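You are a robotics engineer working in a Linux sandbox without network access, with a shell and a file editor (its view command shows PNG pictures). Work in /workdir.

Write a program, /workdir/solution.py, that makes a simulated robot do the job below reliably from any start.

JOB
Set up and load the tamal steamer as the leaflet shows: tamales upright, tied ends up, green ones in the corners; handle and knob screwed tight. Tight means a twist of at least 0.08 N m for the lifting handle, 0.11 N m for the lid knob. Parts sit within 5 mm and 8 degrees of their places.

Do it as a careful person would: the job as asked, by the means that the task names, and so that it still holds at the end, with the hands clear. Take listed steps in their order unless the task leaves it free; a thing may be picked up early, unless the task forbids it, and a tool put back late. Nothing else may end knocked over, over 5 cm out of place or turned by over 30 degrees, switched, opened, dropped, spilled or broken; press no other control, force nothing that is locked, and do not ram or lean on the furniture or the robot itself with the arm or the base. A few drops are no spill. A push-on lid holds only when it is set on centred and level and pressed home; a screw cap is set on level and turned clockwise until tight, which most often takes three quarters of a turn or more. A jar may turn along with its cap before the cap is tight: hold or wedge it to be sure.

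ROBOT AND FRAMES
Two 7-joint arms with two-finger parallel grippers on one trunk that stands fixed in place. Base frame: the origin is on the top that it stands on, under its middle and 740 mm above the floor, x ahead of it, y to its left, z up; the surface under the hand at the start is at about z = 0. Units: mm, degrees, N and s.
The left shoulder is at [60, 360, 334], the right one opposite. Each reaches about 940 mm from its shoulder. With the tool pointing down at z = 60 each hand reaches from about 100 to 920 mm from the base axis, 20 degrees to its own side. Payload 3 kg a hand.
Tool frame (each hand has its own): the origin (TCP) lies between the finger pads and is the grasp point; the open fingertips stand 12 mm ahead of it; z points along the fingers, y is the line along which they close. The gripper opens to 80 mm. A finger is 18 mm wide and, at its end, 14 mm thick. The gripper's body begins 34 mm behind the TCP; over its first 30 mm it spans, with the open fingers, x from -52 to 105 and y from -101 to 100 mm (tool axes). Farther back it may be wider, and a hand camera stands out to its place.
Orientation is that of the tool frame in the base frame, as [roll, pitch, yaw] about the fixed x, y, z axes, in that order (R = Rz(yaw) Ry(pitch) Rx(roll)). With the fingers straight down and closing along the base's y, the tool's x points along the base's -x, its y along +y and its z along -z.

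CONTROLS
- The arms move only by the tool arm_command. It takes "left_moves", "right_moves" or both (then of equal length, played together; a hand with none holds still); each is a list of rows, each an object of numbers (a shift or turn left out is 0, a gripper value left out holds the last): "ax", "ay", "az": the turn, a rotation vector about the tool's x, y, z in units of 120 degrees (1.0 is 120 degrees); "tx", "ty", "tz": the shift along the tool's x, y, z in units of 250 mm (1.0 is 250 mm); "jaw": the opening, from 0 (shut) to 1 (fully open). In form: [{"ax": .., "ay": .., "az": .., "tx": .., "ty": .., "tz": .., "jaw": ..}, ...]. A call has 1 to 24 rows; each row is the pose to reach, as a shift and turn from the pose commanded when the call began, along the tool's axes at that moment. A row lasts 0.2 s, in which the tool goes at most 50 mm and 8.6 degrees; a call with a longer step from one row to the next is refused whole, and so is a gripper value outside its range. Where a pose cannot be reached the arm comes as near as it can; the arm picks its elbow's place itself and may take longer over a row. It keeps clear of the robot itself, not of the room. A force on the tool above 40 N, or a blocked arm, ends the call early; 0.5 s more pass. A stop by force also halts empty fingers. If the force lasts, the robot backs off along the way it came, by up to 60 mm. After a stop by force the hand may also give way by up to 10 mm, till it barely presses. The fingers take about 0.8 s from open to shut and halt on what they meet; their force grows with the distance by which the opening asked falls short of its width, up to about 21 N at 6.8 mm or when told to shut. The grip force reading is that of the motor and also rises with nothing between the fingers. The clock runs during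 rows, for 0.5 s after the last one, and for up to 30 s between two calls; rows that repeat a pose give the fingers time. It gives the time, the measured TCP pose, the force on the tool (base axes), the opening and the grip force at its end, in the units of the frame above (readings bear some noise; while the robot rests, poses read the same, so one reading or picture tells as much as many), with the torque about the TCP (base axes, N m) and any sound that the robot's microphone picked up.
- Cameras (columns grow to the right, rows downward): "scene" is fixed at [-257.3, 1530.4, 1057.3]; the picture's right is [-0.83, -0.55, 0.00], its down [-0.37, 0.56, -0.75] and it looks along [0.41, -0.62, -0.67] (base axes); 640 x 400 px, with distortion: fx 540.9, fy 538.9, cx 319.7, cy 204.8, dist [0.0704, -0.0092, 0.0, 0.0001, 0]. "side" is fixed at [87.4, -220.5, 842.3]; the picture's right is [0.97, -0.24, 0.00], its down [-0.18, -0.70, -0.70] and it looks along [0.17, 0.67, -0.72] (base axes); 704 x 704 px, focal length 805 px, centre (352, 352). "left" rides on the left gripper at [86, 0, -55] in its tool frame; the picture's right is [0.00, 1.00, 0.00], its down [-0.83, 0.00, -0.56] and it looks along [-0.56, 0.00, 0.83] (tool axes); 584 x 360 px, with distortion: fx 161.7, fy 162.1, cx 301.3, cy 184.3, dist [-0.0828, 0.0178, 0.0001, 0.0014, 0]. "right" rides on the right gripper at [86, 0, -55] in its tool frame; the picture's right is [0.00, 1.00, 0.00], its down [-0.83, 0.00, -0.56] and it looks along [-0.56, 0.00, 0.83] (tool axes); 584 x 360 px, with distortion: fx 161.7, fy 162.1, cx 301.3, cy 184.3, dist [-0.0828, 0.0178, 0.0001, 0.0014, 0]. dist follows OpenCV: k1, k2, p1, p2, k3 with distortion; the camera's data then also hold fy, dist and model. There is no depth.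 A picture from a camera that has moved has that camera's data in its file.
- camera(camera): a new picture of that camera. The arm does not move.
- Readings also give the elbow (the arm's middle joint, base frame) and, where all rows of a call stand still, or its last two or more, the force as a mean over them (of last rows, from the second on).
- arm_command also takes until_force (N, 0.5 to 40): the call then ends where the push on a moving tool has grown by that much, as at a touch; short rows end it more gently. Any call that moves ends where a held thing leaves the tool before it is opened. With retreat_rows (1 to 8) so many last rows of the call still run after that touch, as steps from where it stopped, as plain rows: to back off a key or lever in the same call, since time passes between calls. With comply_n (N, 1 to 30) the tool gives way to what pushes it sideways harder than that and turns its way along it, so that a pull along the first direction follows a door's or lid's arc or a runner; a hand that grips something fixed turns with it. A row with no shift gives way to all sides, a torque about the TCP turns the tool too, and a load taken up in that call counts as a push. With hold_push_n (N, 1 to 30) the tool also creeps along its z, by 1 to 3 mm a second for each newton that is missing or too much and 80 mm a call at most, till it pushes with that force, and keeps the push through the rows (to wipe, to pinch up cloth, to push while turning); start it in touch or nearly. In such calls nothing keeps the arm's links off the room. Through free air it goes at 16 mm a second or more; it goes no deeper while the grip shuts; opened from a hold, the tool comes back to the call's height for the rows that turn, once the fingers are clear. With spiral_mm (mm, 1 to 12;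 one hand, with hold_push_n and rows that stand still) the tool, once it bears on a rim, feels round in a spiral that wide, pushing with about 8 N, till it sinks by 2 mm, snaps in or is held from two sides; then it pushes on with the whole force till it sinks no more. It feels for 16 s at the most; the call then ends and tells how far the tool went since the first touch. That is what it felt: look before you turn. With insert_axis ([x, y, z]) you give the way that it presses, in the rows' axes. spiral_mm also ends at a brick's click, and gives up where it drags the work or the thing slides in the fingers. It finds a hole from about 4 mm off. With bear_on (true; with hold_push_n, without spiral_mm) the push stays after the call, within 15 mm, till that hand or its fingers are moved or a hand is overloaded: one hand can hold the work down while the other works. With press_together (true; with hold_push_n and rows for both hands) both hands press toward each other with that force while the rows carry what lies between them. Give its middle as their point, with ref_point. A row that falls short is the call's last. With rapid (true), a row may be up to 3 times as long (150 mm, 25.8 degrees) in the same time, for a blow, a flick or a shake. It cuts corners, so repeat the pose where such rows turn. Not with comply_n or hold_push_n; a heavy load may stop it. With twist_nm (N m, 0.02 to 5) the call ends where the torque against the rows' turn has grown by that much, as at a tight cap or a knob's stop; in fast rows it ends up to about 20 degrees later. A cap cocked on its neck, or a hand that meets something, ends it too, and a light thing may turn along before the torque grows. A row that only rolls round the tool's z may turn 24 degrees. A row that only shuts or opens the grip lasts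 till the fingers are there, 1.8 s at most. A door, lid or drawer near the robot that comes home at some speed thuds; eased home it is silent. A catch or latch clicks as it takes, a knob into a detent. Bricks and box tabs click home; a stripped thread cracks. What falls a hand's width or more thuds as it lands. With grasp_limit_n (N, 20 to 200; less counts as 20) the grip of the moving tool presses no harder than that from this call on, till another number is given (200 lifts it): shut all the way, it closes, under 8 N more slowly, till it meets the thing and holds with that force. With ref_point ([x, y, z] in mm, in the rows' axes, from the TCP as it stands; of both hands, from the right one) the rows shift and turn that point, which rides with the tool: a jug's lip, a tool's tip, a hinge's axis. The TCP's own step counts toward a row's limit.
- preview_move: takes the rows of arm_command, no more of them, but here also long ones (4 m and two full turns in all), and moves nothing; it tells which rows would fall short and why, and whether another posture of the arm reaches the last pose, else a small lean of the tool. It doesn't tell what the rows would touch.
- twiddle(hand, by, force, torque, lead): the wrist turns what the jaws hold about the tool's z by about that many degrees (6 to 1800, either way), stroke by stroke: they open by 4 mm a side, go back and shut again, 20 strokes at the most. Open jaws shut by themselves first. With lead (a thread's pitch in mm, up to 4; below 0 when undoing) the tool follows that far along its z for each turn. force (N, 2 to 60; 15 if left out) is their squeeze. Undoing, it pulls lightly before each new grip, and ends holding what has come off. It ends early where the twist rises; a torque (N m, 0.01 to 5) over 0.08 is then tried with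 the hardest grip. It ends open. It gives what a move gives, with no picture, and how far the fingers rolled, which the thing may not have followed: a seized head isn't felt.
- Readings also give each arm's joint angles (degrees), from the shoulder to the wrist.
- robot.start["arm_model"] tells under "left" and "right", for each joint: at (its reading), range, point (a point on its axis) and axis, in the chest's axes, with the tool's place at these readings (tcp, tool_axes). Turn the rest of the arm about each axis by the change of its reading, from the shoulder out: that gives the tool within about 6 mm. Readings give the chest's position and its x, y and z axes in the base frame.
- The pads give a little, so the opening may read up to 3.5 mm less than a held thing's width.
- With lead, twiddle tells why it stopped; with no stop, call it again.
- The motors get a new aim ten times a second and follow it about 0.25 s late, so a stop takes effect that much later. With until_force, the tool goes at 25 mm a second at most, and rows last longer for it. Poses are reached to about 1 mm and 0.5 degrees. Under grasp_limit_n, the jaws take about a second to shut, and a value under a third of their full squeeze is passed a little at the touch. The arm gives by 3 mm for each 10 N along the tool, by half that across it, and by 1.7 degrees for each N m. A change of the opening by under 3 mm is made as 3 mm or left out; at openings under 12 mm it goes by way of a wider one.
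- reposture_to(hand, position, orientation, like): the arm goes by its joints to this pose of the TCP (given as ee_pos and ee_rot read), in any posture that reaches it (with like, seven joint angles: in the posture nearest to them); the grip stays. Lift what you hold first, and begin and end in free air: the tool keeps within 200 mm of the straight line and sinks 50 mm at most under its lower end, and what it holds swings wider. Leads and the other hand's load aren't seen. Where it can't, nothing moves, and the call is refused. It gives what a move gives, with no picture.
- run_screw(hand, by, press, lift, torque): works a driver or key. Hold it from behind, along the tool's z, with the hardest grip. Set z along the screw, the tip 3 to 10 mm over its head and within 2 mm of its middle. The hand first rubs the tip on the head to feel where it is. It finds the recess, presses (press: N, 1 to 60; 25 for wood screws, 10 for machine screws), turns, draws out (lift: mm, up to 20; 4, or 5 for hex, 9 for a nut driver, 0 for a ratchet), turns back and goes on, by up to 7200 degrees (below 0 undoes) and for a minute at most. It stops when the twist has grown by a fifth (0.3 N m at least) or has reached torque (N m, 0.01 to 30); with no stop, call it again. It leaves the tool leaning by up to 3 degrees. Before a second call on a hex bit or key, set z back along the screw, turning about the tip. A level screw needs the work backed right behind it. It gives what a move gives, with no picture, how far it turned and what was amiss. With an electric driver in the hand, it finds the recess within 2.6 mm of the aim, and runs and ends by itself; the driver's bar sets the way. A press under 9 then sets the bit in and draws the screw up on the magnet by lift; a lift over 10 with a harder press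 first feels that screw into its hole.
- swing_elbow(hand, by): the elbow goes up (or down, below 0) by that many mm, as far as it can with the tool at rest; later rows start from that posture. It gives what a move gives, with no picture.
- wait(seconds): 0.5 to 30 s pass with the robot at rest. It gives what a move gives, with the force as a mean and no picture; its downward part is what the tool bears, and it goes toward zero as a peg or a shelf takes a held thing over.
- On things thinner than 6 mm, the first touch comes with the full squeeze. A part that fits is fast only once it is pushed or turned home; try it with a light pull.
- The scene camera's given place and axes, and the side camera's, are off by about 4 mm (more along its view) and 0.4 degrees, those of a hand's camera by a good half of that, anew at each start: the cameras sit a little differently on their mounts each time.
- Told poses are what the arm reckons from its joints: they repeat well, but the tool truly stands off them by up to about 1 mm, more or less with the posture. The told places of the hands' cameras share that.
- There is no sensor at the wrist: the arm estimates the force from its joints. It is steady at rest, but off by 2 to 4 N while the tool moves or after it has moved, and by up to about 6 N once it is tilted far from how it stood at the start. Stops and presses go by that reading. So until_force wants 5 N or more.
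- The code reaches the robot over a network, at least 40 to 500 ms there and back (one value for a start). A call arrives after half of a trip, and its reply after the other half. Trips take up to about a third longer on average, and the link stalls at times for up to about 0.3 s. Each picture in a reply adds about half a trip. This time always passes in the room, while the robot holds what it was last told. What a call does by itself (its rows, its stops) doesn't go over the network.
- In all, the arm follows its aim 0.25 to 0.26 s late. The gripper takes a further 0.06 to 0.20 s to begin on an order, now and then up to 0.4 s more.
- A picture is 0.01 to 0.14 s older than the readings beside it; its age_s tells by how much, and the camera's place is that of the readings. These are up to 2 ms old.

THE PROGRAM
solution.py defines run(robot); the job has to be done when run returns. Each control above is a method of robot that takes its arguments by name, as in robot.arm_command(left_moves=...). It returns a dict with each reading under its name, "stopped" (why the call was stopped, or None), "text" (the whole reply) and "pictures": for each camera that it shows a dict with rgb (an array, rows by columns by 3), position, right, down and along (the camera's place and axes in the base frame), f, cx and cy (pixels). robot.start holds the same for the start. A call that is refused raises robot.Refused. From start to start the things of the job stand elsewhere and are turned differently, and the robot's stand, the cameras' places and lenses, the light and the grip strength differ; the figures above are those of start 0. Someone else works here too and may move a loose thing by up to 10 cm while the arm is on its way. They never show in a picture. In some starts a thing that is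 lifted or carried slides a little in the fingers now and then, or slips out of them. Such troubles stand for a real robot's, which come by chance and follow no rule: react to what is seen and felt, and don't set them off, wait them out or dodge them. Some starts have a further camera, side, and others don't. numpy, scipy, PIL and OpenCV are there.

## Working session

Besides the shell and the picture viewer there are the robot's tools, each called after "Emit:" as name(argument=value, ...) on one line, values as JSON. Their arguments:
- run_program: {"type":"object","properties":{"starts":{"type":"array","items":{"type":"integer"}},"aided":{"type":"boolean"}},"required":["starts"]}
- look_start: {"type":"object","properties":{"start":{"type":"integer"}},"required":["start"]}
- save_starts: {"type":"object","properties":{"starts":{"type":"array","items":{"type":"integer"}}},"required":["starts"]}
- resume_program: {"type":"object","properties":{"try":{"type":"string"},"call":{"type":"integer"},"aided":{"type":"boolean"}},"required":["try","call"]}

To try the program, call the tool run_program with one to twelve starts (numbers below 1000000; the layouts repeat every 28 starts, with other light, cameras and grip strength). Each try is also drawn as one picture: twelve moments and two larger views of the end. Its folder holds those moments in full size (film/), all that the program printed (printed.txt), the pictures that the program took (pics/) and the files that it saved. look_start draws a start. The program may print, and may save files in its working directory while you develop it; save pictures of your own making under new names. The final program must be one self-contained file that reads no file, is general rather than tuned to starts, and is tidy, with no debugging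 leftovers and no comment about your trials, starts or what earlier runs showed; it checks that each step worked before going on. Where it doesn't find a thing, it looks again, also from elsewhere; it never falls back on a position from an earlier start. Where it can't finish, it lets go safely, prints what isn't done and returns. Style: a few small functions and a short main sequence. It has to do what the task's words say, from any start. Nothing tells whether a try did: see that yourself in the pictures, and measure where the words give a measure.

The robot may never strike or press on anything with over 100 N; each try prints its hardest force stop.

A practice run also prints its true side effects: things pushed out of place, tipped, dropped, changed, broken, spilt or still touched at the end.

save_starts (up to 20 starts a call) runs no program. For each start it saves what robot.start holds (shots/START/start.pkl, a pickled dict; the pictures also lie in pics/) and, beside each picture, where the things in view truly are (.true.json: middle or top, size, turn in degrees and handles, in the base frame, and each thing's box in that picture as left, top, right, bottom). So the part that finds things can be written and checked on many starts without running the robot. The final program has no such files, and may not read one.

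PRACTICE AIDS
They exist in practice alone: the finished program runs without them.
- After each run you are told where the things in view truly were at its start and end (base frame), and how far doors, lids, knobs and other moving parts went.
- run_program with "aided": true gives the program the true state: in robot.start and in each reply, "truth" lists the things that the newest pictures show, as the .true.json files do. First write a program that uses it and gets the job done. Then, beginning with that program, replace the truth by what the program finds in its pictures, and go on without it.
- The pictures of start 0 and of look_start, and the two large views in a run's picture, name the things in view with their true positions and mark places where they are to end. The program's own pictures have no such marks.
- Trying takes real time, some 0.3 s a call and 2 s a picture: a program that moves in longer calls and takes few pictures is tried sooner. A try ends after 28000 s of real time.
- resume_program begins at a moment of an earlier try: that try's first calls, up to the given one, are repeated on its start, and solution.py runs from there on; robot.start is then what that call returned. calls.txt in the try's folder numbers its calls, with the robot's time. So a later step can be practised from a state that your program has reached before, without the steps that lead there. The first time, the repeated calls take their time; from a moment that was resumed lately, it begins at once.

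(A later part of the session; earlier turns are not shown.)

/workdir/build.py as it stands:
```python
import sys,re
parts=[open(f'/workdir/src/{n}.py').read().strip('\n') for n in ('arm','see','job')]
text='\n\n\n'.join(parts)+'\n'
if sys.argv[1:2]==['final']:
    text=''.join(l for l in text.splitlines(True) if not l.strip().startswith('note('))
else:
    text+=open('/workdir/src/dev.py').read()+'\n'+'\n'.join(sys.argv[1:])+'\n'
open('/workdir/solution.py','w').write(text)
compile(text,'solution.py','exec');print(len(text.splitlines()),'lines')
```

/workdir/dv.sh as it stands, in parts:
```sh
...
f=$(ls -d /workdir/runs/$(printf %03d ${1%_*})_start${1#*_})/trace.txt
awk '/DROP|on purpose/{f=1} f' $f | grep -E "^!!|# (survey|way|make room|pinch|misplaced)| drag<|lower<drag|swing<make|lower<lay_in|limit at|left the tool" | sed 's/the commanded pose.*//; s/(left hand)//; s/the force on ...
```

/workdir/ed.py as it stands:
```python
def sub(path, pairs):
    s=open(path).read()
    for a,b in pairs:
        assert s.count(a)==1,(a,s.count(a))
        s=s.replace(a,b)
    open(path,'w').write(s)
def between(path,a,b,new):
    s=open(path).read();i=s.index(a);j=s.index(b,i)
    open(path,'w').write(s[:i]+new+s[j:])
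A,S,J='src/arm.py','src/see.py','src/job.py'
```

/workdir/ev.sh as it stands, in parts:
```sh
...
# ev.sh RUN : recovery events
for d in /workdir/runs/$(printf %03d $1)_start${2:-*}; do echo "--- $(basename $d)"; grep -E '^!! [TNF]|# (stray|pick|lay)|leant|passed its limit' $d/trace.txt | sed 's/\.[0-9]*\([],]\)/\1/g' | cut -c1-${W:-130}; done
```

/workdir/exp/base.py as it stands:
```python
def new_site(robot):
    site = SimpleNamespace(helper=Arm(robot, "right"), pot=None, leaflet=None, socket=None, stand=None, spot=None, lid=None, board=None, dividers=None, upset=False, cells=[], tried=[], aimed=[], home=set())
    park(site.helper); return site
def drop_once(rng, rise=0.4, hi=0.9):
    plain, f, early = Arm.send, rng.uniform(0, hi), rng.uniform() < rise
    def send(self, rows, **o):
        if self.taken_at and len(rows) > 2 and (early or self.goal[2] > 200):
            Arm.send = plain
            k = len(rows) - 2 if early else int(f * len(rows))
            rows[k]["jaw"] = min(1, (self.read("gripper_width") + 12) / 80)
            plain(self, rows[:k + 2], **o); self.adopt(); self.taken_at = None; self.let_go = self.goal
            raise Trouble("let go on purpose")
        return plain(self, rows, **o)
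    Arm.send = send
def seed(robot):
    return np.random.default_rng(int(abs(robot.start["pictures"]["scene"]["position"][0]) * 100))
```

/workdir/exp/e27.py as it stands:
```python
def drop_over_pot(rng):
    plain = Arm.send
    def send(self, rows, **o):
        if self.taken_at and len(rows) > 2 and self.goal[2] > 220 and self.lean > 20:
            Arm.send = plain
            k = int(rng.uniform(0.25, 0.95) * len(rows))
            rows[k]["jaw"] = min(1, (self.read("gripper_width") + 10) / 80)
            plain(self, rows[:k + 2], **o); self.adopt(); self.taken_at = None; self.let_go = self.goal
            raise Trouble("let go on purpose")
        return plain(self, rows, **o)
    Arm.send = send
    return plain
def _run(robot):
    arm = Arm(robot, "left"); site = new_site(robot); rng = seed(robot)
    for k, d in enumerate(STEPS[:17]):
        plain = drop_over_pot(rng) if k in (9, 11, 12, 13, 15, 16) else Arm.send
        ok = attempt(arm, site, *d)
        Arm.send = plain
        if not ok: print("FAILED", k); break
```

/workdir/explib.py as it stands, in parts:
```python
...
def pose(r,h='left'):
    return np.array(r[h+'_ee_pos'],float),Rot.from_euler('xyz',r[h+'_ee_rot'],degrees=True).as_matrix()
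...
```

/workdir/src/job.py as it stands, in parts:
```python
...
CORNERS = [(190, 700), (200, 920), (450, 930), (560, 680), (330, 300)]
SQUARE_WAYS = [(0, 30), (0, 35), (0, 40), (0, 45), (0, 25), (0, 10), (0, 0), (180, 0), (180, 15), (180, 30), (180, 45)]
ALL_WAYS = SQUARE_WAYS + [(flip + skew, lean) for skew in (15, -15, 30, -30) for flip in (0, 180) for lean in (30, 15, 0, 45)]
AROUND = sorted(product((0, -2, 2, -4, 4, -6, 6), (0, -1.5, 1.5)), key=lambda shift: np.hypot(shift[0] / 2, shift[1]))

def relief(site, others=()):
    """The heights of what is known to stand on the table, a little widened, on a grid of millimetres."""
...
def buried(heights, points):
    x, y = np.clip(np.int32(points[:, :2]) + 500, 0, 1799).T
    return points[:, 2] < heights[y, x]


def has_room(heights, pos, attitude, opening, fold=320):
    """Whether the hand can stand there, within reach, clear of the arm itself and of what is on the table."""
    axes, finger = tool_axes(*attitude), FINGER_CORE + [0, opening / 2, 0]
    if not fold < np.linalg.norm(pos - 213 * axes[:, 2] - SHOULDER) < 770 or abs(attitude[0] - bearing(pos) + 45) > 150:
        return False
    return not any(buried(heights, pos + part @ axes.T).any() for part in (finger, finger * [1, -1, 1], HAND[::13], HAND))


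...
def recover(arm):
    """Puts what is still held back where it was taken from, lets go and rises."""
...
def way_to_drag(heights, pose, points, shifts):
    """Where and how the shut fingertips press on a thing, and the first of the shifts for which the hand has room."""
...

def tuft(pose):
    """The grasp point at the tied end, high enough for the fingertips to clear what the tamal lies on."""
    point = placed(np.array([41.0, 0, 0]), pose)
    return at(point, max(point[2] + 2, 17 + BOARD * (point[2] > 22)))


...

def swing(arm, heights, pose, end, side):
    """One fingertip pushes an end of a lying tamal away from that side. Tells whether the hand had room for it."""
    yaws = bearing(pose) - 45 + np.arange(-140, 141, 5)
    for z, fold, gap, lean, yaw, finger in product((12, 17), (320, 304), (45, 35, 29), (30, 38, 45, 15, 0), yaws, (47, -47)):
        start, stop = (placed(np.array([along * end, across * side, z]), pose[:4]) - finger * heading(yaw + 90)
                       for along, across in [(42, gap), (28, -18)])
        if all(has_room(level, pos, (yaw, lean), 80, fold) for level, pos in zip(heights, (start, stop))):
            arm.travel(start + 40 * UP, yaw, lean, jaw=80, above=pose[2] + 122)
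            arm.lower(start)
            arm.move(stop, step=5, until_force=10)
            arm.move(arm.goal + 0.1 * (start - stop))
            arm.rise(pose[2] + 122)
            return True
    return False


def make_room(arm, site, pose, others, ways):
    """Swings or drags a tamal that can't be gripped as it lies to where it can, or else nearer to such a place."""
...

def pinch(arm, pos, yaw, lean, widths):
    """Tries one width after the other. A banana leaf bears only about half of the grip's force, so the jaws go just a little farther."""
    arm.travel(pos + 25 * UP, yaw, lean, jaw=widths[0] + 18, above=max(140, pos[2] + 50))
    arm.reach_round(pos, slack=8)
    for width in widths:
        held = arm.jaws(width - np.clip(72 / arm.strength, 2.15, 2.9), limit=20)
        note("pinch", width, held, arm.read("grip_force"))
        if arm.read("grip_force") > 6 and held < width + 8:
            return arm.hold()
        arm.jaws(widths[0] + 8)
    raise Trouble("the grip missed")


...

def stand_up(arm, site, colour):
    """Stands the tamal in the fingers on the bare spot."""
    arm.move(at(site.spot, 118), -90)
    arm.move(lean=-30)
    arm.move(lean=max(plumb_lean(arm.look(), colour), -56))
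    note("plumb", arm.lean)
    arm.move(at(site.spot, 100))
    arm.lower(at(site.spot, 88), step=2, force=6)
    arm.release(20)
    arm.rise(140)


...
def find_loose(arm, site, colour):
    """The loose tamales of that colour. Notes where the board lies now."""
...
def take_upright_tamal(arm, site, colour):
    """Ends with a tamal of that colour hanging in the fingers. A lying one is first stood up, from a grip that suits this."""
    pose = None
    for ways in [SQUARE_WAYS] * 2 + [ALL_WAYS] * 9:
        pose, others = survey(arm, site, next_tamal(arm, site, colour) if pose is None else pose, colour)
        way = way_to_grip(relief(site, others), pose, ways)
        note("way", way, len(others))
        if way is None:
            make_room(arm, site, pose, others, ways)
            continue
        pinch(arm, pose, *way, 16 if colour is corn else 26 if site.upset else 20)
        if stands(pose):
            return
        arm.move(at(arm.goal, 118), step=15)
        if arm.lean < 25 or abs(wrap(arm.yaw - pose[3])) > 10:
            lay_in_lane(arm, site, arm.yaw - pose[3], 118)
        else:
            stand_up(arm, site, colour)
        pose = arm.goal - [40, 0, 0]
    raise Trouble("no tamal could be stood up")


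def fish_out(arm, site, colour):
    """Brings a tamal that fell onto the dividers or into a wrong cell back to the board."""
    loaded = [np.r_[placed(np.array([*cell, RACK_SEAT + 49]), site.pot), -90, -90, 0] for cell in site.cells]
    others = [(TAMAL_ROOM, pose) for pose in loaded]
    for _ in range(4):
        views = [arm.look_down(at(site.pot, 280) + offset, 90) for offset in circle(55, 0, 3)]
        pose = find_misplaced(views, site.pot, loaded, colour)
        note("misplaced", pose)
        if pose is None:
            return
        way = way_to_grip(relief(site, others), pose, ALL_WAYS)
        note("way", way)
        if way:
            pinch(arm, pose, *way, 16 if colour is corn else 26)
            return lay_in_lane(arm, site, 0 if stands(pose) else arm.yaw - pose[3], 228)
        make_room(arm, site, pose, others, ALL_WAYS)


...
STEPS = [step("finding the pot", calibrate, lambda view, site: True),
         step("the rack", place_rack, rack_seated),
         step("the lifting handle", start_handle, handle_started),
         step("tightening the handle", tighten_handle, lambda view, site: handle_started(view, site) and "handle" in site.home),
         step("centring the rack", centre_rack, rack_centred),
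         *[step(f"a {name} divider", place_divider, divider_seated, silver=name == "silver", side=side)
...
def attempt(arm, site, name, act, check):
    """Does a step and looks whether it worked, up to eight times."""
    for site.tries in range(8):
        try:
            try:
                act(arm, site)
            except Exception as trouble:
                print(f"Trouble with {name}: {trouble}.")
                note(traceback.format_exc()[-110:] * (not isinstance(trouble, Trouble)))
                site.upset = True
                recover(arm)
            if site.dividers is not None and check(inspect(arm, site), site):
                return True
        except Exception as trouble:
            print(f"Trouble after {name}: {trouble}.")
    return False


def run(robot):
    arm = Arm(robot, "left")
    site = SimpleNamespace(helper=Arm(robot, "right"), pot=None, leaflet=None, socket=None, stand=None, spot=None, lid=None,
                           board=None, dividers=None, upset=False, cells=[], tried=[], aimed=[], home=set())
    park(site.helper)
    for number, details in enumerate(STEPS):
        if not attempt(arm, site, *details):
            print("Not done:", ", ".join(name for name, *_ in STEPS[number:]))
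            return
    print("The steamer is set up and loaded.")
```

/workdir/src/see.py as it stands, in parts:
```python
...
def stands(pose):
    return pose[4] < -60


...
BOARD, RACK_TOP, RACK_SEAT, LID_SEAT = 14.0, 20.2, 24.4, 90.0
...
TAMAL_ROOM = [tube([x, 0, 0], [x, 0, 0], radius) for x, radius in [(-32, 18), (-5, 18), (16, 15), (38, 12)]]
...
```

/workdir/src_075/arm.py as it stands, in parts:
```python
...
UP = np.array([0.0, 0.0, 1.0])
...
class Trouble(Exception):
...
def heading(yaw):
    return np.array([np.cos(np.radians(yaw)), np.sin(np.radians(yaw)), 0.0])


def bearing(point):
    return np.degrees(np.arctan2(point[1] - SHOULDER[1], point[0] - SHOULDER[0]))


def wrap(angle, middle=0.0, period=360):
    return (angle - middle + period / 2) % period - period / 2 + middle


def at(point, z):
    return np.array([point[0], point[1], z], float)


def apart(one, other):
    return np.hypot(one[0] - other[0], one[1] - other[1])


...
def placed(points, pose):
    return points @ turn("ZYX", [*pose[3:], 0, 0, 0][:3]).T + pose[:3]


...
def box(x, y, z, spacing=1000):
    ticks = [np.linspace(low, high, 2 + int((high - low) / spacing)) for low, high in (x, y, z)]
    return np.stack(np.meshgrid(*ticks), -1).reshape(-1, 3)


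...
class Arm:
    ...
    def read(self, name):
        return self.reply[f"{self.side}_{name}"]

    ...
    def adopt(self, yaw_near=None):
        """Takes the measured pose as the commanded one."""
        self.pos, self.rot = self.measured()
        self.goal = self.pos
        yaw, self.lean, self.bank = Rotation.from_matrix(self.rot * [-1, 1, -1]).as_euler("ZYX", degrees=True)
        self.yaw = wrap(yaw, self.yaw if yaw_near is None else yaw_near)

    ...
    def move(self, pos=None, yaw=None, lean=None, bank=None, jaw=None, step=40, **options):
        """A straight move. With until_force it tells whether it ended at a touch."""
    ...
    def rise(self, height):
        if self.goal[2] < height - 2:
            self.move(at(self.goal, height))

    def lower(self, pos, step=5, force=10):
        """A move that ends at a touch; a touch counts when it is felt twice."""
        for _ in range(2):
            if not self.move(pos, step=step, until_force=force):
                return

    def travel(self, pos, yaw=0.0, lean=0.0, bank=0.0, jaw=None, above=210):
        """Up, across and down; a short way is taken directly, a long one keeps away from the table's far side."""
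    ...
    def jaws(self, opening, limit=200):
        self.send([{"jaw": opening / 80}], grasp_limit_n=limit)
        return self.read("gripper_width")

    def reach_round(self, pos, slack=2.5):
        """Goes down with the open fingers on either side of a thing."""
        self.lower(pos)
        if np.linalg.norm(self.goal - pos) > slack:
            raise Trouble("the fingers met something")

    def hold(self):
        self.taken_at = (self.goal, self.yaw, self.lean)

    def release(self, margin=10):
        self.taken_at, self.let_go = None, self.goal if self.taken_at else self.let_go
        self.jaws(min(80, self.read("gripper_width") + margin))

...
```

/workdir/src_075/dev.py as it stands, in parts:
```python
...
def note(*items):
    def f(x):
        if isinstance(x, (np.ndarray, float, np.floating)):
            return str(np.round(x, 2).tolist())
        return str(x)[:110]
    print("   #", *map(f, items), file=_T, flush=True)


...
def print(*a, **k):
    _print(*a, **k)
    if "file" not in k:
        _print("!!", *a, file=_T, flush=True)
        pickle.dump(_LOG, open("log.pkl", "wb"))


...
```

Emit:
run_program(starts=[139,142,3])

```text
start 139: the program crashed; ended at 232 s after 113 calls; force stops 0; side effects: ts leaf2 broken; picture: runs/080_start139/film.png
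truly, at the start (base frame, mm): tamal steamer pot middle [335.0, 550.0, 49.0], turned -91.0 degrees; steaming rack middle [281.0, 959.0, 25.0], turned -113.0 degrees; silver divider middle [340.0, 734.0, 33.0], turned 0.0 degrees; red divider middle [340.0, 802.0, 33.0], turned 0.0 degrees; silver divider middle [340.0, 700.0, 33.0], turned 0.0 degrees; red divider middle [340.0, 768.0, 33.0], turned 0.0 degrees; banana-leaf tamal middle [353.0, 377.0, 28.0], turned -97.0 degrees; banana-leaf tamal middle [348.0, 312.0, 28.0], turned -92.0 degrees; banana-leaf tamal middle [343.0, 239.0, 28.0], turned -95.0 degrees; banana-leaf tamal middle [338.0, 174.0, 28.0], turned -90.0 degrees; corn-husk tamal middle [219.0, 392.0, 28.0], turned -91.0 degrees; corn-husk tamal middle [213.0, 318.0, 28.0], turned -96.0 degrees; corn-husk tamal middle [208.0, 251.0, 28.0], turned -93.0 degrees; corn-husk tamal middle [202.0, 177.0, 28.0], turned -98.0 degrees; domed steamer lid middle [534.0, 882.0, 34.0], turned -89.0 degrees; lifting handle middle [195.0, 780.0, 39.0], turned -90.0 degrees
truly, at the end (base frame, mm): tamal steamer pot middle [335.0, 550.0, 49.0], turned -91.0 degrees; steaming rack middle [335.0, 550.0, 29.0], turned -111.0 degrees; silver divider middle [340.0, 734.0, 33.0], turned 0.0 degrees; red divider middle [340.0, 802.0, 33.0], turned 0.0 degrees; silver divider middle [340.0, 700.0, 33.0], turned 0.0 degrees; red divider middle [340.0, 768.0, 33.0], turned 0.0 degrees; banana-leaf tamal middle [353.0, 377.0, 28.0], turned -97.0 degrees; banana-leaf tamal middle [348.0, 312.0, 28.0], turned -92.0 degrees; banana-leaf tamal middle [343.0, 238.0, 28.0], turned -95.0 degrees; banana-leaf tamal middle [337.0, 173.0, 28.0], turned -90.0 degrees; corn-husk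 tamal middle [219.0, 392.0, 28.0], turned -91.0 degrees; corn-husk tamal middle [213.0, 318.0, 28.0], turned -96.0 degrees; corn-husk tamal middle [208.0, 251.0, 28.0], turned -93.0 degrees; corn-husk tamal middle [202.0, 177.0, 28.0], turned -98.0 degrees; domed steamer lid middle [534.0, 882.0, 34.0], turned -89.0 degrees; lifting handle middle [195.0, 780.0, 39.0], turned -90.0 degrees
Trouble the arm fell short of a pose
Traceback (most recent call last):
  File "solution.py", line 1689, in _run
    pinch(arm, p, pose[3], 15, (35.3, 30))
    ~~~~~^^^^^^^^^^^^^^^^^^^^^^^^^^^^^^^^^
  File "solution.py", line 1314, in pinch
    arm.travel(pos + 25 * UP, yaw, lean, jaw=widths[0] + 18, above=max(140, pos[2] + 50))
    ~~~~~~~~~~^^^^^^^^^^^^^^^^^^^^^^^^^^^^^^^^^^^^^^^^^^^^^^^^^^^^^^^^^^^^^^^^^^^^^^^^^^^
  File "solution.py", line 175, in travel
    self.move(over, yaw, lean, bank, jaw)
    ~~~~~~~~~^^^^^^^^^^^^^^^^^^^^^^^^^^^^
  File "solution.py", line 153, in move
    self.arrive(part[-1])
    ~~~~~~~~~~~^^^^^^^^^^
  File "solution.py", line 132, in arrive
    raise Trouble("the arm fell short of a pose")
<run_path>.Trouble: the arm fell short of a pose

During handling of the above exception, another exception occurred:

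Traceback (most recent call last):
  File "solution.py", line 1658, in run
    _run(robot)
    ~~~~^^^^^^^
  File "solution.py", line 1692, in _run
    print("Trouble", e); recover(arm)
                         ~~~~~~~^^^^^
  File "solution.py", line 933, in recover
    arm.rise(235)
    ~~~~~~~~^^^^^
  File "solution.py", line 158, in rise
    self.move(at(self.goal, height))
    ~~~~~~~~~^^^^^^^^^^^^^^^^^^^^^^^
  File "solution.py", line 153, in move
    self.arrive(part[-1])
    ~~~~~~~~~~~^^^^^^^^^^
  File "solution.py", line 132, in arrive
    raise Trouble("the arm fell short of a pose")
<run_path>.Trouble: the arm fell short of a pose

start 142: the program crashed; ended at 178 s after 107 calls; force stops 0; side effects: none; picture: runs/080_start142/film.png
truly, at the start (base frame, mm): tamal steamer pot middle [303.0, 570.0, 49.0], turned -94.0 degrees; steaming rack middle [140.0, 923.0, 25.0], turned -125.0 degrees; silver divider middle [340.0, 734.0, 33.0], turned 0.0 degrees; red divider middle [340.0, 802.0, 33.0], turned 0.0 degrees; silver divider middle [340.0, 700.0, 33.0], turned 0.0 degrees; red divider middle [340.0, 768.0, 33.0], turned 0.0 degrees; banana-leaf tamal middle [368.0, 403.0, 28.0], turned -90.0 degrees; banana-leaf tamal middle [372.0, 337.0, 28.0], turned -85.0 degrees; banana-leaf tamal middle [375.0, 265.0, 28.0], turned -88.0 degrees; banana-leaf tamal middle [378.0, 199.0, 28.0], turned -83.0 degrees; corn-husk tamal middle [233.0, 401.0, 28.0], turned -84.0 degrees; corn-husk tamal middle [237.0, 327.0, 28.0], turned -89.0 degrees; corn-husk tamal middle [240.0, 260.0, 28.0], turned -86.0 degrees; corn-husk tamal middle [244.0, 186.0, 28.0], turned -91.0 degrees; domed steamer lid middle [530.0, 941.0, 34.0], turned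 -71.0 degrees; lifting handle middle [195.0, 780.0, 39.0], turned -90.0 degrees
truly, at the end (base frame, mm): tamal steamer pot middle [303.0, 570.0, 49.0], turned -94.0 degrees; steaming rack middle [301.0, 570.0, 29.0], turned -125.0 degrees; silver divider middle [340.0, 734.0, 33.0], turned 0.0 degrees; red divider middle [340.0, 802.0, 33.0], turned 0.0 degrees; silver divider middle [340.0, 700.0, 33.0], turned 0.0 degrees; red divider middle [340.0, 768.0, 33.0], turned 0.0 degrees; banana-leaf tamal middle [368.0, 403.0, 28.0], turned -90.0 degrees; banana-leaf tamal middle [372.0, 337.0, 28.0], turned -85.0 degrees; banana-leaf tamal middle [375.0, 266.0, 28.0], turned -88.0 degrees; banana-leaf tamal middle [378.0, 200.0, 28.0], turned -82.0 degrees; corn-husk tamal middle [233.0, 401.0, 28.0], turned -84.0 degrees; corn-husk tamal middle [237.0, 327.0, 28.0], turned -89.0 degrees; corn-husk tamal middle [240.0, 260.0, 28.0], turned -86.0 degrees; corn-husk tamal middle [244.0, 186.0, 28.0], turned -91.0 degrees; domed steamer lid middle [530.0, 941.0, 34.0], turned -71.0 degrees; lifting handle middle [195.0, 780.0, 39.0], turned -90.0 degrees
Trouble it slipped out of the fingers
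Trouble the arm fell short of a pose
Traceback (most recent call last):
  File "solution.py", line 1689, in _run
    pinch(arm, p, pose[3], 15, (35.3, 30))
    ~~~~~^^^^^^^^^^^^^^^^^^^^^^^^^^^^^^^^^
  File "solution.py", line 1314, in pinch
    arm.travel(pos + 25 * UP, yaw, lean, jaw=widths[0] + 18, above=max(140, pos[2] + 50))
    ~~~~~~~~~~^^^^^^^^^^^^^^^^^^^^^^^^^^^^^^^^^^^^^^^^^^^^^^^^^^^^^^^^^^^^^^^^^^^^^^^^^^^
  File "solution.py", line 175, in travel
    self.move(over, yaw, lean, bank, jaw)
    ~~~~~~~~~^^^^^^^^^^^^^^^^^^^^^^^^^^^^
  File "solution.py", line 153, in move
    self.arrive(part[-1])
    ~~~~~~~~~~~^^^^^^^^^^
  File "solution.py", line 132, in arrive
    raise Trouble("the arm fell short of a pose")
<run_path>.Trouble: the arm fell short of a pose

During handling of the above exception, another exception occurred:

Traceback (most recent call last):
  File "solution.py", line 1658, in run
    _run(robot)
    ~~~~^^^^^^^
  File "solution.py", line 1692, in _run
    print("Trouble", e); recover(arm)
                         ~~~~~~~^^^^^
  File "solution.py", line 933, in recover
    arm.rise(235)
    ~~~~~~~~^^^^^
  File "solution.py", line 158, in rise
    self.move(at(self.goal, height))
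    ~~~~~~~~~^^^^^^^^^^^^^^^^^^^^^^^
  File "solution.py", line 153, in move
    self.arrive(part[-1])
    ~~~~~~~~~~~^^^^^^^^^^
  File "solution.py", line 132, in arrive
    raise Trouble("the arm fell short of a pose")
<run_path>.Trouble: the arm fell short of a pose

start 3: the program ran to its end; ended at 168 s after 103 calls; force stops 0; side effects: ts leaf2 broken; ts leaf3 broken; picture: runs/080_start3/film.png
truly, at the start (base frame, mm): tamal steamer pot middle [356.0, 555.0, 49.0], turned -88.0 degrees; steaming rack middle [220.0, 939.0, 25.0], turned -105.0 degrees; silver divider middle [340.0, 734.0, 33.0], turned 0.0 degrees; red divider middle [340.0, 802.0, 33.0], turned 0.0 degrees; silver divider middle [340.0, 700.0, 33.0], turned 0.0 degrees; red divider middle [340.0, 768.0, 33.0], turned 0.0 degrees; banana-leaf tamal middle [409.0, 369.0, 28.0], turned -95.0 degrees; banana-leaf tamal middle [407.0, 304.0, 28.0], turned -90.0 degrees; banana-leaf tamal middle [405.0, 231.0, 28.0], turned -93.0 degrees; banana-leaf tamal middle [403.0, 165.0, 28.0], turned -88.0 degrees; corn-husk tamal middle [274.0, 378.0, 28.0], turned -89.0 degrees; corn-husk tamal middle [272.0, 304.0, 28.0], turned -94.0 degrees; corn-husk tamal middle [270.0, 237.0, 28.0], turned -91.0 degrees; corn-husk tamal middle [268.0, 163.0, 28.0], turned -96.0 degrees; domed steamer lid middle [449.0, 933.0, 34.0], turned -95.0 degrees; lifting handle middle [195.0, 780.0, 39.0], turned -90.0 degrees
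truly, at the end (base frame, mm): tamal steamer pot middle [356.0, 555.0, 49.0], turned -88.0 degrees; steaming rack middle [356.0, 554.0, 29.0], turned -105.0 degrees; silver divider middle [340.0, 734.0, 33.0], turned 0.0 degrees; red divider middle [340.0, 802.0, 33.0], turned 0.0 degrees; silver divider middle [340.0, 700.0, 33.0], turned 0.0 degrees; red divider middle [340.0, 768.0, 33.0], turned 0.0 degrees; banana-leaf tamal middle [409.0, 369.0, 28.0], turned -95.0 degrees; banana-leaf tamal middle [407.0, 304.0, 28.0], turned -90.0 degrees; banana-leaf tamal middle [406.0, 230.0, 28.0], turned -93.0 degrees; banana-leaf tamal middle [403.0, 165.0, 28.0], turned -88.0 degrees; corn-husk tamal middle [274.0, 378.0, 28.0], turned -89.0 degrees; corn-husk tamal middle [272.0, 304.0, 28.0], turned -94.0 degrees; corn-husk tamal middle [270.0, 236.0, 28.0], turned -89.0 degrees; corn-husk tamal middle [297.0, 177.0, 28.0], turned -94.0 degrees; domed steamer lid middle [449.0, 933.0, 34.0], turned -95.0 degrees; lifting handle middle [195.0, 780.0, 39.0], turned -90.0 degrees
Trouble it slipped out of the fingers
Trouble it slipped out of the fingers
Trouble the fingers met something
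```

```bash
cd /workdir; for s in 139 142 3; do echo "-- $s"; grep -E "# pinch|left the tool|# survey|jaws<take " runs/080_start$s/trace.txt | sed 's/ T [-0-9.]*//; s/ q [-0-9,]*//' | cut -c1-120; done
```

```text
-- 139
78 l jaws<take n1 281.2,958.1,100.4 y0 l-0 F -0.9,-0.8,-1.8 w 25.0 0.0
83 l jaws<take n1 281.4,957.6,55.2 y-0 l0 F -1.1,1.9,-1.0 w 4.8 21.8
   # survey [338.38, 172.82, 30.12, -0.17, 2.24, 0.0]
   # pinch 35.3 34.3 3.8
   # pinch 30 31.2 13.1
   # survey [343.49, 238.57, 28.76, -5.29, 1.66, 0.0]
   # pinch 35.3 34.3 4.7
   # pinch 30 31.0 14.0
   # survey [203.89, 176.18, 29.04, -7.99, 2.2, 0.0]
   # pinch 35.3 36.0 11.1
   # survey [209.26, 250.3, 28.98, -3.36, 1.47, 0.0]
-- 142
67 l jaws<take n1 141.0,922.1,99.6 y0 l0 F -3.1,-1.7,2.0 w 25.0 0.1
71 l jaws<take n1 141.1,924.4,54.7 y0 l0 F -1.4,-0.8,1.0 w 4.8 41.9
   # survey [378.47, 199.78, 29.96, 7.37, 2.82, 0.0]
   # pinch 35.3 34.3 5.4
   # pinch 30 32.0 15.8
   # survey [375.24, 265.43, 30.26, 2.29, 2.64, 0.0]
134 l jaws<pinch n1 343.3,264.5,33.9 y2 l15 F -0.3,-1.5,2.4 w 34.0 4.7 stopped in row 1 (left hand): the held thing left
   # survey [244.03, 186.08, 28.0, -0.28, 3.5, 0.0]
   # pinch 35.3 36.1 16.9
   # survey [240.64, 260.41, 28.98, 4.46, 2.9, 0.0]
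-- 3
64 l jaws<take n1 219.5,937.4,100.5 y-0 l0 F 0.8,0.6,0.4 w 25.0 0.1
67 l jaws<take n1 219.5,938.2,55.1 y-0 l0 F 0.3,0.1,1.4 w 5.0 37.7
   # survey [402.49, 164.23, 30.14, 2.17, 1.04, 0.0]
102 l jaws<pinch n1 397.8,164.5,32.6 y2 l15 F -0.2,-0.6,-0.2 w 28.4 18.5 stopped in row 1 (left hand): the held thing le
   # survey [404.73, 229.96, 30.05, -2.95, 0.17, 0.0]
121 l jaws<pinch n1 372.3,232.0,32.0 y-3 l15 F 0.0,-0.6,0.7 w 29.1 20.8 stopped in row 1 (left hand): the held thing lef
   # survey [267.82, 161.04, 28.76, -6.15, 1.51, 0.0]
   # survey [270.28, 235.19, 28.76, -0.73, 1.33, 0.0]
   # pinch 35.3 36.1 19.1
```

```bash
cd /workdir; cat cov.py | head -30; cat > /tmp/p.py <<'E'
from ed import *
sub(J,[('''SQUARE_WAYS = [(0, 30), (0, 35), (0, 40), (0, 45), (0, 25), (0, 10), (0, 0), (180, 0), (180, 15), (180, 30), (180, 45)]
ALL_WAYS = SQUARE_WAYS + [(flip + skew, lean) for skew in (15, -15, 30, -30) for flip in (0, 180) for lean in (30, 15, 0, 45)]
''','')])
between(J,'def tuft(','def swing(','''# A way to grip is how far along the tamal the fingers close, the tool's yaw counted from the tamal's, and its lean.
TUFT = 41
STANDING_WAYS = [(TUFT, flip + angle, lean) for lean in (30, 15, 0) for angle in (0, 90, 45, -45) for flip in (0, 180)]
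SQUARE_WAYS = [(TUFT, 0, lean) for lean in (30, 35, 40, 45, 25, 10, 0)] + [(TUFT, 180, lean) for lean in (0, 15, 30, 45)]
SQUARE_WAYS += [(along, flip, lean) for along in (-8, -20, -32, 3) for lean in (15, 30, 0, 45) for flip in (0, 180)]
ALL_WAYS = SQUARE_WAYS + [(along, flip + side * skew, lean) for along, skew in [(TUFT, 15), (-12, 15), (-30, 15), (TUFT, 30)]
                          for side in (1, -1) for flip in (0, 180) for lean in (30, 15, 0, 45)]


def grasp_point(pose, along):
    """A point on a tamal's axis, but high enough for the fingertips to clear what it lies on."""
    point = placed(np.array([along, 0.0, 0.0]), pose)
    return at(point, max(point[2] + 2, 17 + BOARD * (point[2] > 22)))


def way_to_grip(heights, pose, ways):
    """The first of the ways for which the hand has room, with the tool's own yaw."""
    for along, angle, lean in STANDING_WAYS if stands(pose) else ways:
        yaw = wrap(pose[3] + angle, bearing(pose) - 45)
        if has_room(heights, grasp_point(pose, along), (yaw, lean), 38 if along == TUFT else 49):
            return along, yaw, lean
    return None


''')
between(J,'def pinch(','def stand_up','''def pinch(arm, pose, colour, along, yaw, lean):
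    """Grips a tamal across its wide or else its narrow side. A banana leaf bears only about half of the grip's force."""
    pos, widths = grasp_point(pose, along), ((20, 16) if along == TUFT else (33.3, 28)) if colour is green else [16 if along == TUFT else 32]
    arm.travel(pos + 25 * UP, yaw, lean, jaw=38 if along == TUFT else 49, above=max(140, pose[2] + 80))
    arm.reach_round(pos, slack=8)
    for width in widths:
        held = arm.jaws(width - np.clip(72 / arm.strength, 2.15, 2.9), limit=20)
        note("pinch", width, held, arm.read("grip_force"))
        if arm.read("grip_force") > 6 and held < width + 8:
            return arm.hold()
        arm.jaws(widths[0] + 8)
    raise Trouble("the grip missed")


def lay_in_lane(arm, site, pose, along, height):
    """Puts the tamal in the fingers down where the first one lay."""
    place, yaw = grasp_point(site.lane, along), site.lane[3] + (arm.yaw - pose[3]) * (not stands(pose))
    arm.rise(height)
    arm.travel(at(place, 150 if stands(pose) else 100), wrap(yaw, -100), arm.lean, above=height)
    arm.lower(at(place, 33), step=5, force=6)
    arm.release(16)
    arm.rise(140)


''')
sub(J,[('''        pinch(arm, pose, *way, 16 if colour is corn else 26 if site.upset else 20)
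        if stands(pose):
            return
        arm.move(at(arm.goal, 118), step=15)
        if arm.lean < 25 or abs(wrap(arm.yaw - pose[3])) > 10:
            lay_in_lane(arm, site, arm.yaw - pose[3], 118)
        else:
            stand_up(arm, site, colour)
''','''        pinch(arm, pose, colour, *way)
        if stands(pose) and way[2] == 30:
            return
        arm.move(at(arm.goal, 150 if stands(pose) else 118), step=15)
        if stands(pose) or way[0] != TUFT or arm.lean < 25 or abs(wrap(arm.yaw - pose[3])) > 10:
            lay_in_lane(arm, site, pose, way[0], 150)
        else:
            stand_up(arm, site, colour)
'''),('''            pinch(arm, pose, *way, 16 if colour is corn else 26)
            return lay_in_lane(arm, site, 0 if stands(pose) else arm.yaw - pose[3], 228)
''','''            pinch(arm, pose, colour, *way)
            return lay_in_lane(arm, site, pose, way[0], 228)
'''),('''                site.upset = True
''',''),(' upset=False,','')])
E
PYTHONPATH=. python3 /tmp/p.py; python3 build.py; grep -n "tuft(" src/*.py cov*.py; time python3 cov2.py 100
```

```text
from lg import *
import time
sites=pickle.load(open('sites.pkl','rb'))
def samples(n,seed=0,near=230):
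    rng=np.random.default_rng(seed)
    while n:
        s=sites[rng.integers(len(sites))];h=relief(s)
        for _ in range(60):
            p=np.r_[rng.uniform(130,640),rng.uniform(250,720),14,rng.uniform(-180,180),0,0]
            if not 100<apart(p,s.pot)<near: continue
            b=placed(np.array([[-49,0,0],[0,0,0],[49,0,0.]]),p); loc=(b-s.board[:3])@turn('z',s.board[3]); on=(abs(loc[:,0])<131)&(abs(loc[:,1])<141)
            if on[1]: p[2]=28
            body=placed(box((-46,46),(-13,13),(0,0),6),p)
            if buried(h,body+[0,0,6*(not on.any())+6*on[1]]).any() or (np.hypot(*(body-s.pot[:3])[:,:2].T)<92).any(): continue
            if not on[1] and buried(h,body).any(): continue
            n-=1; yield s,h,p; break
if __name__=='__main__':
    res=[];t=time.time()
    for s,h,p in samples(300):
        g0=way_to_grip(h,p) is not None
        g1=g0 or any(has_room(h,tuft(p),(wrap(p[3]+a+sk,bearing(p)-45),l,b),38) for a in (0,180) for sk in (0,15,-15,30,-30) for l in (0,15,30,45,-15) for b in (0,15,-15))
        pts=[placed(np.array([a,0,28]),p) for a in (-8,-20,-35,10)]
        d=g0 or any(has_room(h,q,(y,l,b),0) for q in pts for l in (0,15,30,45) for b in (0,15,-15,30,-30) for y in wrap(np.arange(0,360,15),bearing(p)-45))
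        res.append((*p[:2],*(p[:2]-s.pot[:2]),p[3],g0,g1,d,p[2]))
    r=np.array(res);print(time.time()-t,r[:,5:8].mean(0),(r[:,6]+r[:,7]>0).mean())
    im=np.full((600,600,3),255,np.uint8);cv2.circle(im,(300,300),93,(200,0,0),1)
    for x,y,dx,dy,yaw,g0,g1,d,z in r:
        c=(0,170,0) if g0 else (200,160,0) if g1 else (0,160,255) if d else (0,0,255)
        a=np.array([300+dx,300-dy]);u=12*heading(-yaw)[:2];cv2.arrowedLine(im,tuple(np.int32(a-u)),tuple(np.int32(a+u)),c,1,tipLength=.3)
    cv2.imwrite('v/a.png',im)
1676 lines
cov.py:21:        g1=g0 or any(has_room(h,tuft(p),(wrap(p[3]+a+sk,bearing(p)-45),l,b),38) for a in (0,180) for sk in (0,15,-15,30,-30) for l in (0,15,30,45,-15) for b in (0,15,-15))
93.76453232765198 {-1: 14, 0: 35, 1: 47, 2: 3, 3: 1}
real	1m34.802s
user	1m34.219s
sys	0m0.680s
```

View /workdir/v/a.png

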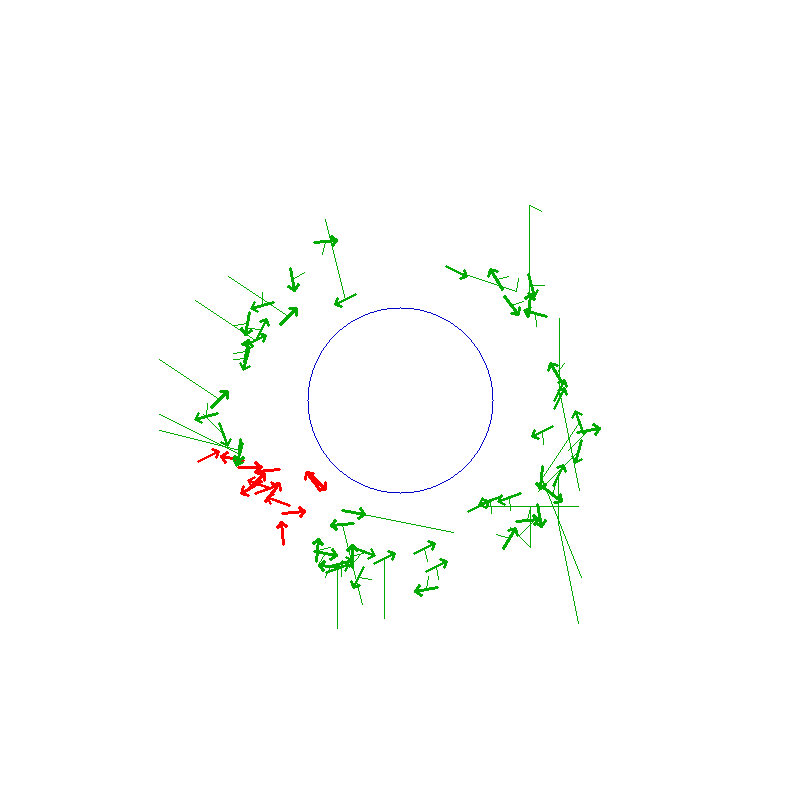

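```bash
cd /workdir; cat > /tmp/p.py <<'E'
from ed import *
between(J,'def make_room(','def pinch(','''def make_room(arm, site, pose, others, ways):
    """Swings or drags a tamal that can't be gripped as it lies to where it can. Sideways it would roll, so it is pressed on its flank."""
    before, after = relief(site, [(TAMAL_ROOM, pose), *others]), relief(site, others)

    def blocked(change):
        return buried(after, placed(box((-43, 43), (-8, 8), (-6, -6), 6), pose[:4] + change)).mean()

    def cost(change):
        result, detour = pose + np.r_[change, 0, 0], np.mean(sorted(apart(change, goal) for goal in goals)[:4] or 0)
        detour = (detour - 20) * (not change[3]) if way_to_grip(after, result, ways) else detour + 5
        repeats = sum(apart(result, other) < 15 and abs(wrap(result[3] - other[3])) < 15 for other in site.aimed)
        return detour + apart(change, (0, 0)) / 4 + 400 * (max(blocked(share * change) for share in (0.35, 0.7, 1)) - blocked(0)) + 60 * repeats

    shifts = np.pad(box((-200, 200), (-200, 200), (0, 0), 20.1)[::2], [(0, 0), (0, 1)])
    goals = [shift for shift in shifts if blocked(shift) == 0 and way_to_grip(after, pose + np.r_[shift, 0, 0], ways)]
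    shifts = [shift[:3] for shift in sorted((shift for shift in shifts if 25 < np.linalg.norm(shift) < 110), key=cost)]
    moves = [(np.r_[20 * end * (heading(pose[3] - 38 * end * side) - heading(pose[3])), -38 * end * side],
              partial(swing, arm, (before, after), pose, end, side)) for end, side in product((1, -1), repeat=2)]
    for side in (0, 1, -1):
        points = [placed(np.array([along, -10 * side, 28 - 8 * abs(side)]), pose) for along in (-8, -20, 6, -32)]
        way = way_to_drag(after, pose, points, [shift for shift in shifts if round(shift @ heading(pose[3] + 90) / np.linalg.norm(shift)) == side])
        moves += [(np.r_[way[2], 0], partial(drag, arm, *way, press=6))] if way else []
    for change, act in sorted(moves, key=lambda move: cost(move[0])):
        note("make room", change, cost(change))
        if blocked(change) < blocked(0) + 0.25 and act() is not False:
            return site.aimed.extend([pose, pose[:4] + change])
    raise Trouble("the hand has no room at the tamal")


''')
E
PYTHONPATH=. python3 /tmp/p.py; python3 build.py; time python3 cov2.py 100; sed -i 's/ upset=False,//' exp/base.py
cat > exp/e28.py <<'E'
_rank_next = next_tamal
def next_tamal(arm, site, colour):
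    if not hasattr(site, "dropped"): return _rank_next(arm, site, colour)
    return min(find_loose(arm, site, colour), key=partial(apart, site.dropped))
def _run(robot):
    arm = Arm(robot, "left"); site = new_site(robot); rng = seed(robot); rng.random(7)
    attempt(arm, site, *STEPS[0]); attempt(arm, site, *STEPS[1])
    for k in range(6):
        for t in range(3):
            try:
                take_upright_tamal(arm, site, green); break
            except Exception as e:
                print("Trouble", e, traceback.format_exc()[-200:] * (not isinstance(e, Trouble))); recover(arm)
        else:
            print("FAILED", k); return
        if k == 5: recover(arm); break
        try:
            start = np.array([385, site.pot[1] - 180, 228]); way = at(site.pot, 228) + [*rng.uniform(-46, 46, 2), 0] - start
            p = next(start + s * way for s in np.linspace(0, 1, 50)[::-1] if apart(start + s * way, site.pot) > 118 + 6 * k)
            arm.move(at(arm.goal, 150)); arm.move(at(start, 150), rng.choice([0, 60])); arm.move(start); arm.move(p)
            arm.send([{"jaw": .45, "tx": rng.uniform(-.05, .05), "ty": rng.uniform(-.05, .05)}]); arm.adopt()
        except Trouble as e: print("Trouble", e)
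        arm.taken_at = None; arm.let_go = site.dropped = arm.goal; site.aimed = []
        print("DROP", k, np.round(arm.goal)); arm.rise(235)
E
python3 build.py "$(cat exp/base.py exp/e27.py)"
```

```text
1678 lines
101.79502081871033 {-1: 14, 0: 35, 1: 44, 2: 6, 3: 1}
1712 lines
real	1m42.396s
user	1m41.904s
sys	0m0.588s
```

Emit:
run_program(starts=[3,27,10])

```text
start 3: the program ran to its end; ended at 1129 s after 759 calls; force stops 1, the hardest at 40 N; side effects: ts leaf0 broken; ts leaf3 broken; picture: runs/081_start3/film.png
truly, at the start (base frame, mm): tamal steamer pot middle [356.0, 555.0, 49.0], turned -88.0 degrees; steaming rack middle [220.0, 939.0, 25.0], turned -105.0 degrees; silver divider middle [340.0, 734.0, 33.0], turned 0.0 degrees; red divider middle [340.0, 802.0, 33.0], turned 0.0 degrees; silver divider middle [340.0, 700.0, 33.0], turned 0.0 degrees; red divider middle [340.0, 768.0, 33.0], turned 0.0 degrees; banana-leaf tamal middle [409.0, 369.0, 28.0], turned -95.0 degrees; banana-leaf tamal middle [407.0, 304.0, 28.0], turned -90.0 degrees; banana-leaf tamal middle [405.0, 231.0, 28.0], turned -93.0 degrees; banana-leaf tamal middle [403.0, 165.0, 28.0], turned -88.0 degrees; corn-husk tamal middle [274.0, 378.0, 28.0], turned -89.0 degrees; corn-husk tamal middle [272.0, 304.0, 28.0], turned -94.0 degrees; corn-husk tamal middle [270.0, 237.0, 28.0], turned -91.0 degrees; corn-husk tamal middle [268.0, 163.0, 28.0], turned -96.0 degrees; domed steamer lid middle [449.0, 933.0, 34.0], turned -95.0 degrees; lifting handle middle [195.0, 780.0, 39.0], turned -90.0 degrees
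truly, at the end (base frame, mm): tamal steamer pot middle [356.0, 555.0, 49.0], turned -88.0 degrees; steaming rack middle [355.0, 554.0, 29.0], turned -137.0 degrees; silver divider middle [333.0, 553.0, 51.0], turned 93.0 degrees; red divider middle [355.0, 577.0, 51.0], turned 3.0 degrees; silver divider middle [379.0, 555.0, 51.0], turned 93.0 degrees; red divider middle [357.0, 531.0, 51.0], turned 3.0 degrees; banana-leaf tamal middle [352.0, 381.0, 31.0], turned 96.0 degrees; banana-leaf tamal middle [397.0, 600.0, 73.0], turned -88.0 degrees; banana-leaf tamal middle [307.0, 598.0, 73.0], turned -88.0 degrees; banana-leaf tamal middle [490.0, 658.0, 13.0], turned 21.0 degrees; corn-husk tamal middle [274.0, 379.0, 28.0], turned -89.0 degrees; corn-husk tamal middle [272.0, 304.0, 28.0], turned -94.0 degrees; corn-husk tamal middle [270.0, 237.0, 28.0], turned -91.0 degrees; corn-husk tamal middle [268.0, 163.0, 28.0], turned -96.0 degrees; domed steamer lid middle [449.0, 933.0, 34.0], turned -95.0 degrees; lifting handle middle [355.0, 554.0, 81.0], turned -90.0 degrees
Trouble with a green tamal: let go on purpose.
Trouble with a green tamal: let go on purpose.
Trouble with a green tamal: it slipped out of the fingers.
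Trouble with a green tamal: it slipped out of the fingers.
Trouble with a green tamal: it slipped out of the fingers.
Trouble with a green tamal: the grip missed.
Trouble with a green tamal: it was lost from sight.
Trouble with a green tamal: the grip missed.
Trouble with a green tamal: the grip missed.
FAILED 11

start 27: the program ran to its end; ended at 1848 s after 1072 calls; force stops 2, the hardest at 40 N; side effects: ts husk1 was dropped, not set down; ts husk3 was dropped, not set down; ts leaf1 was dropped, not set down; ts leaf2 was dropped, not set down; picture: runs/081_start27/film.png
truly, at the start (base frame, mm): tamal steamer pot middle [335.0, 550.0, 49.0], turned -91.0 degrees; steaming rack middle [281.0, 959.0, 25.0], turned -113.0 degrees; silver divider middle [340.0, 734.0, 33.0], turned 0.0 degrees; red divider middle [340.0, 802.0, 33.0], turned 0.0 degrees; silver divider middle [340.0, 700.0, 33.0], turned 0.0 degrees; red divider middle [340.0, 768.0, 33.0], turned 0.0 degrees; banana-leaf tamal middle [353.0, 377.0, 28.0], turned -97.0 degrees; banana-leaf tamal middle [348.0, 312.0, 28.0], turned -92.0 degrees; banana-leaf tamal middle [343.0, 239.0, 28.0], turned -95.0 degrees; banana-leaf tamal middle [338.0, 174.0, 28.0], turned -90.0 degrees; corn-husk tamal middle [219.0, 392.0, 28.0], turned -91.0 degrees; corn-husk tamal middle [213.0, 318.0, 28.0], turned -96.0 degrees; corn-husk tamal middle [208.0, 251.0, 28.0], turned -93.0 degrees; corn-husk tamal middle [202.0, 177.0, 28.0], turned -98.0 degrees; domed steamer lid middle [534.0, 882.0, 34.0], turned -89.0 degrees; lifting handle middle [195.0, 780.0, 39.0], turned -90.0 degrees
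truly, at the end (base frame, mm): tamal steamer pot middle [335.0, 552.0, 49.0], turned -91.0 degrees; steaming rack middle [335.0, 551.0, 29.0], turned -155.0 degrees; silver divider middle [311.0, 551.0, 51.0], turned 90.0 degrees; red divider middle [334.0, 575.0, 51.0], turned 0.0 degrees; silver divider middle [358.0, 551.0, 51.0], turned 90.0 degrees; red divider middle [335.0, 528.0, 51.0], turned 0.0 degrees; banana-leaf tamal middle [289.0, 506.0, 73.0], turned -91.0 degrees; banana-leaf tamal middle [380.0, 506.0, 73.0], turned -90.0 degrees; banana-leaf tamal middle [382.0, 598.0, 73.0], turned -91.0 degrees; banana-leaf tamal middle [288.0, 597.0, 73.0], turned -91.0 degrees; corn-husk tamal middle [335.0, 597.0, 73.0], turned -1.0 degrees; corn-husk tamal middle [347.0, 178.0, 28.0], turned 96.0 degrees; corn-husk tamal middle [285.0, 552.0, 73.0], turned -90.0 degrees; corn-husk tamal middle [361.0, 439.0, 59.0], turned -85.0 degrees; domed steamer lid middle [534.0, 882.0, 34.0], turned -89.0 degrees; lifting handle middle [335.0, 551.0, 81.0], turned -100.0 degrees
Trouble with the rack: it slipped out of the fingers.
Trouble with a green tamal: the grip missed.
Trouble with a green tamal: let go on purpose.
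Trouble with a green tamal: it slipped out of the fingers.
Trouble with a green tamal: it slipped out of the fingers.
Trouble with a green tamal: let go on purpose.
Trouble with a green tamal: let go on purpose.
Trouble with a corn tamal: let go on purpose.
Trouble with a corn tamal: let go on purpose.
Trouble with a corn tamal: the arm fell short of a pose.
Trouble after a corn tamal: the arm fell short of a pose.
Trouble with a corn tamal: the arm fell short of a pose.
Trouble after a corn tamal: the arm fell short of a pose.
Trouble with a corn tamal: the arm fell short of a pose.
Trouble after a corn tamal: the arm fell short of a pose.
Trouble with a corn tamal: the arm fell short of a pose.
Trouble after a corn tamal: the arm fell short of a pose.
Trouble with a corn tamal: the arm fell short of a pose.
Trouble after a corn tamal: the arm fell short of a pose.
Trouble with a corn tamal: the arm fell short of a pose.
Trouble after a corn tamal: the arm fell short of a pose.
Trouble with a corn tamal: the arm fell short of a pose.
Trouble after a corn tamal: the arm fell short of a pose.
FAILED 15

start 10: the program ran to its end; ended at 3198 s after 1922 calls; force stops 8, the hardest at 40 N; side effects: none; picture: runs/081_start10/film.png
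truly, at the start (base frame, mm): tamal steamer pot middle [310.0, 559.0, 49.0], turned -92.0 degrees; steaming rack middle [218.0, 961.0, 25.0], turned -59.0 degrees; silver divider middle [340.0, 734.0, 33.0], turned 0.0 degrees; red divider middle [340.0, 802.0, 33.0], turned 0.0 degrees; silver divider middle [340.0, 700.0, 33.0], turned 0.0 degrees; red divider middle [340.0, 768.0, 33.0], turned 0.0 degrees; banana-leaf tamal middle [347.0, 375.0, 28.0], turned -76.0 degrees; banana-leaf tamal middle [366.0, 312.0, 28.0], turned -71.0 degrees; banana-leaf tamal middle [387.0, 243.0, 28.0], turned -74.0 degrees; banana-leaf tamal middle [405.0, 180.0, 28.0], turned -69.0 degrees; corn-husk tamal middle [216.0, 341.0, 28.0], turned -70.0 degrees; corn-husk tamal middle [237.0, 270.0, 28.0], turned -75.0 degrees; corn-husk tamal middle [257.0, 206.0, 28.0], turned -72.0 degrees; corn-husk tamal middle [278.0, 134.0, 28.0], turned -77.0 degrees; domed steamer lid middle [553.0, 850.0, 34.0], turned -99.0 degrees; lifting handle middle [195.0, 780.0, 39.0], turned -90.0 degrees
truly, at the end (base frame, mm): tamal steamer pot middle [310.0, 559.0, 49.0], turned -92.0 degrees; steaming rack middle [311.0, 558.0, 29.0], turned -103.0 degrees; silver divider middle [287.0, 559.0, 51.0], turned 88.0 degrees; red divider middle [311.0, 582.0, 51.0], turned -2.0 degrees; silver divider middle [334.0, 557.0, 51.0], turned 88.0 degrees; red divider middle [310.0, 534.0, 51.0], turned -2.0 degrees; banana-leaf tamal middle [264.0, 514.0, 73.0], turned 87.0 degrees; banana-leaf tamal middle [358.0, 602.0, 73.0], turned -93.0 degrees; banana-leaf tamal middle [267.0, 604.0, 73.0], turned -92.0 degrees; banana-leaf tamal middle [358.0, 511.0, 73.0], turned 106.0 degrees; corn-husk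 tamal middle [267.0, 456.0, 49.0], turned 18.0 degrees; corn-husk tamal middle [313.0, 604.0, 73.0], turned -2.0 degrees; corn-husk tamal middle [262.0, 560.0, 73.0], turned -92.0 degrees; corn-husk tamal middle [308.0, 508.0, 73.0], turned 174.0 degrees; domed steamer lid middle [553.0, 850.0, 34.0], turned -99.0 degrees; lifting handle middle [311.0, 558.0, 81.0], turned -98.0 degrees
Trouble with a silver divider: it slipped out of the fingers.
Trouble with a red divider: it slipped out of the fingers.
Trouble with a green tamal: let go on purpose.
Trouble with a green tamal: let go on purpose.
Trouble with a green tamal: let go on purpose.
Trouble with a corn tamal: let go on purpose.
Trouble with a corn tamal: it slipped out of the fingers.
Trouble with a corn tamal: let go on purpose.
Trouble with a corn tamal: it was lost from sight.
Trouble with a corn tamal: no tamal could be stood up.
Trouble with a corn tamal: no tamal could be stood up.
Trouble with a corn tamal: no tamal could be stood up.
Trouble with a corn tamal: no tamal could be stood up.
Trouble with a corn tamal: the hand has no room at the tamal.
Trouble with a corn tamal: the hand has no room at the tamal.
Trouble with a corn tamal: no tamal could be stood up.
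Trouble with a corn tamal: the hand has no room at the tamal.
FAILED 16
```

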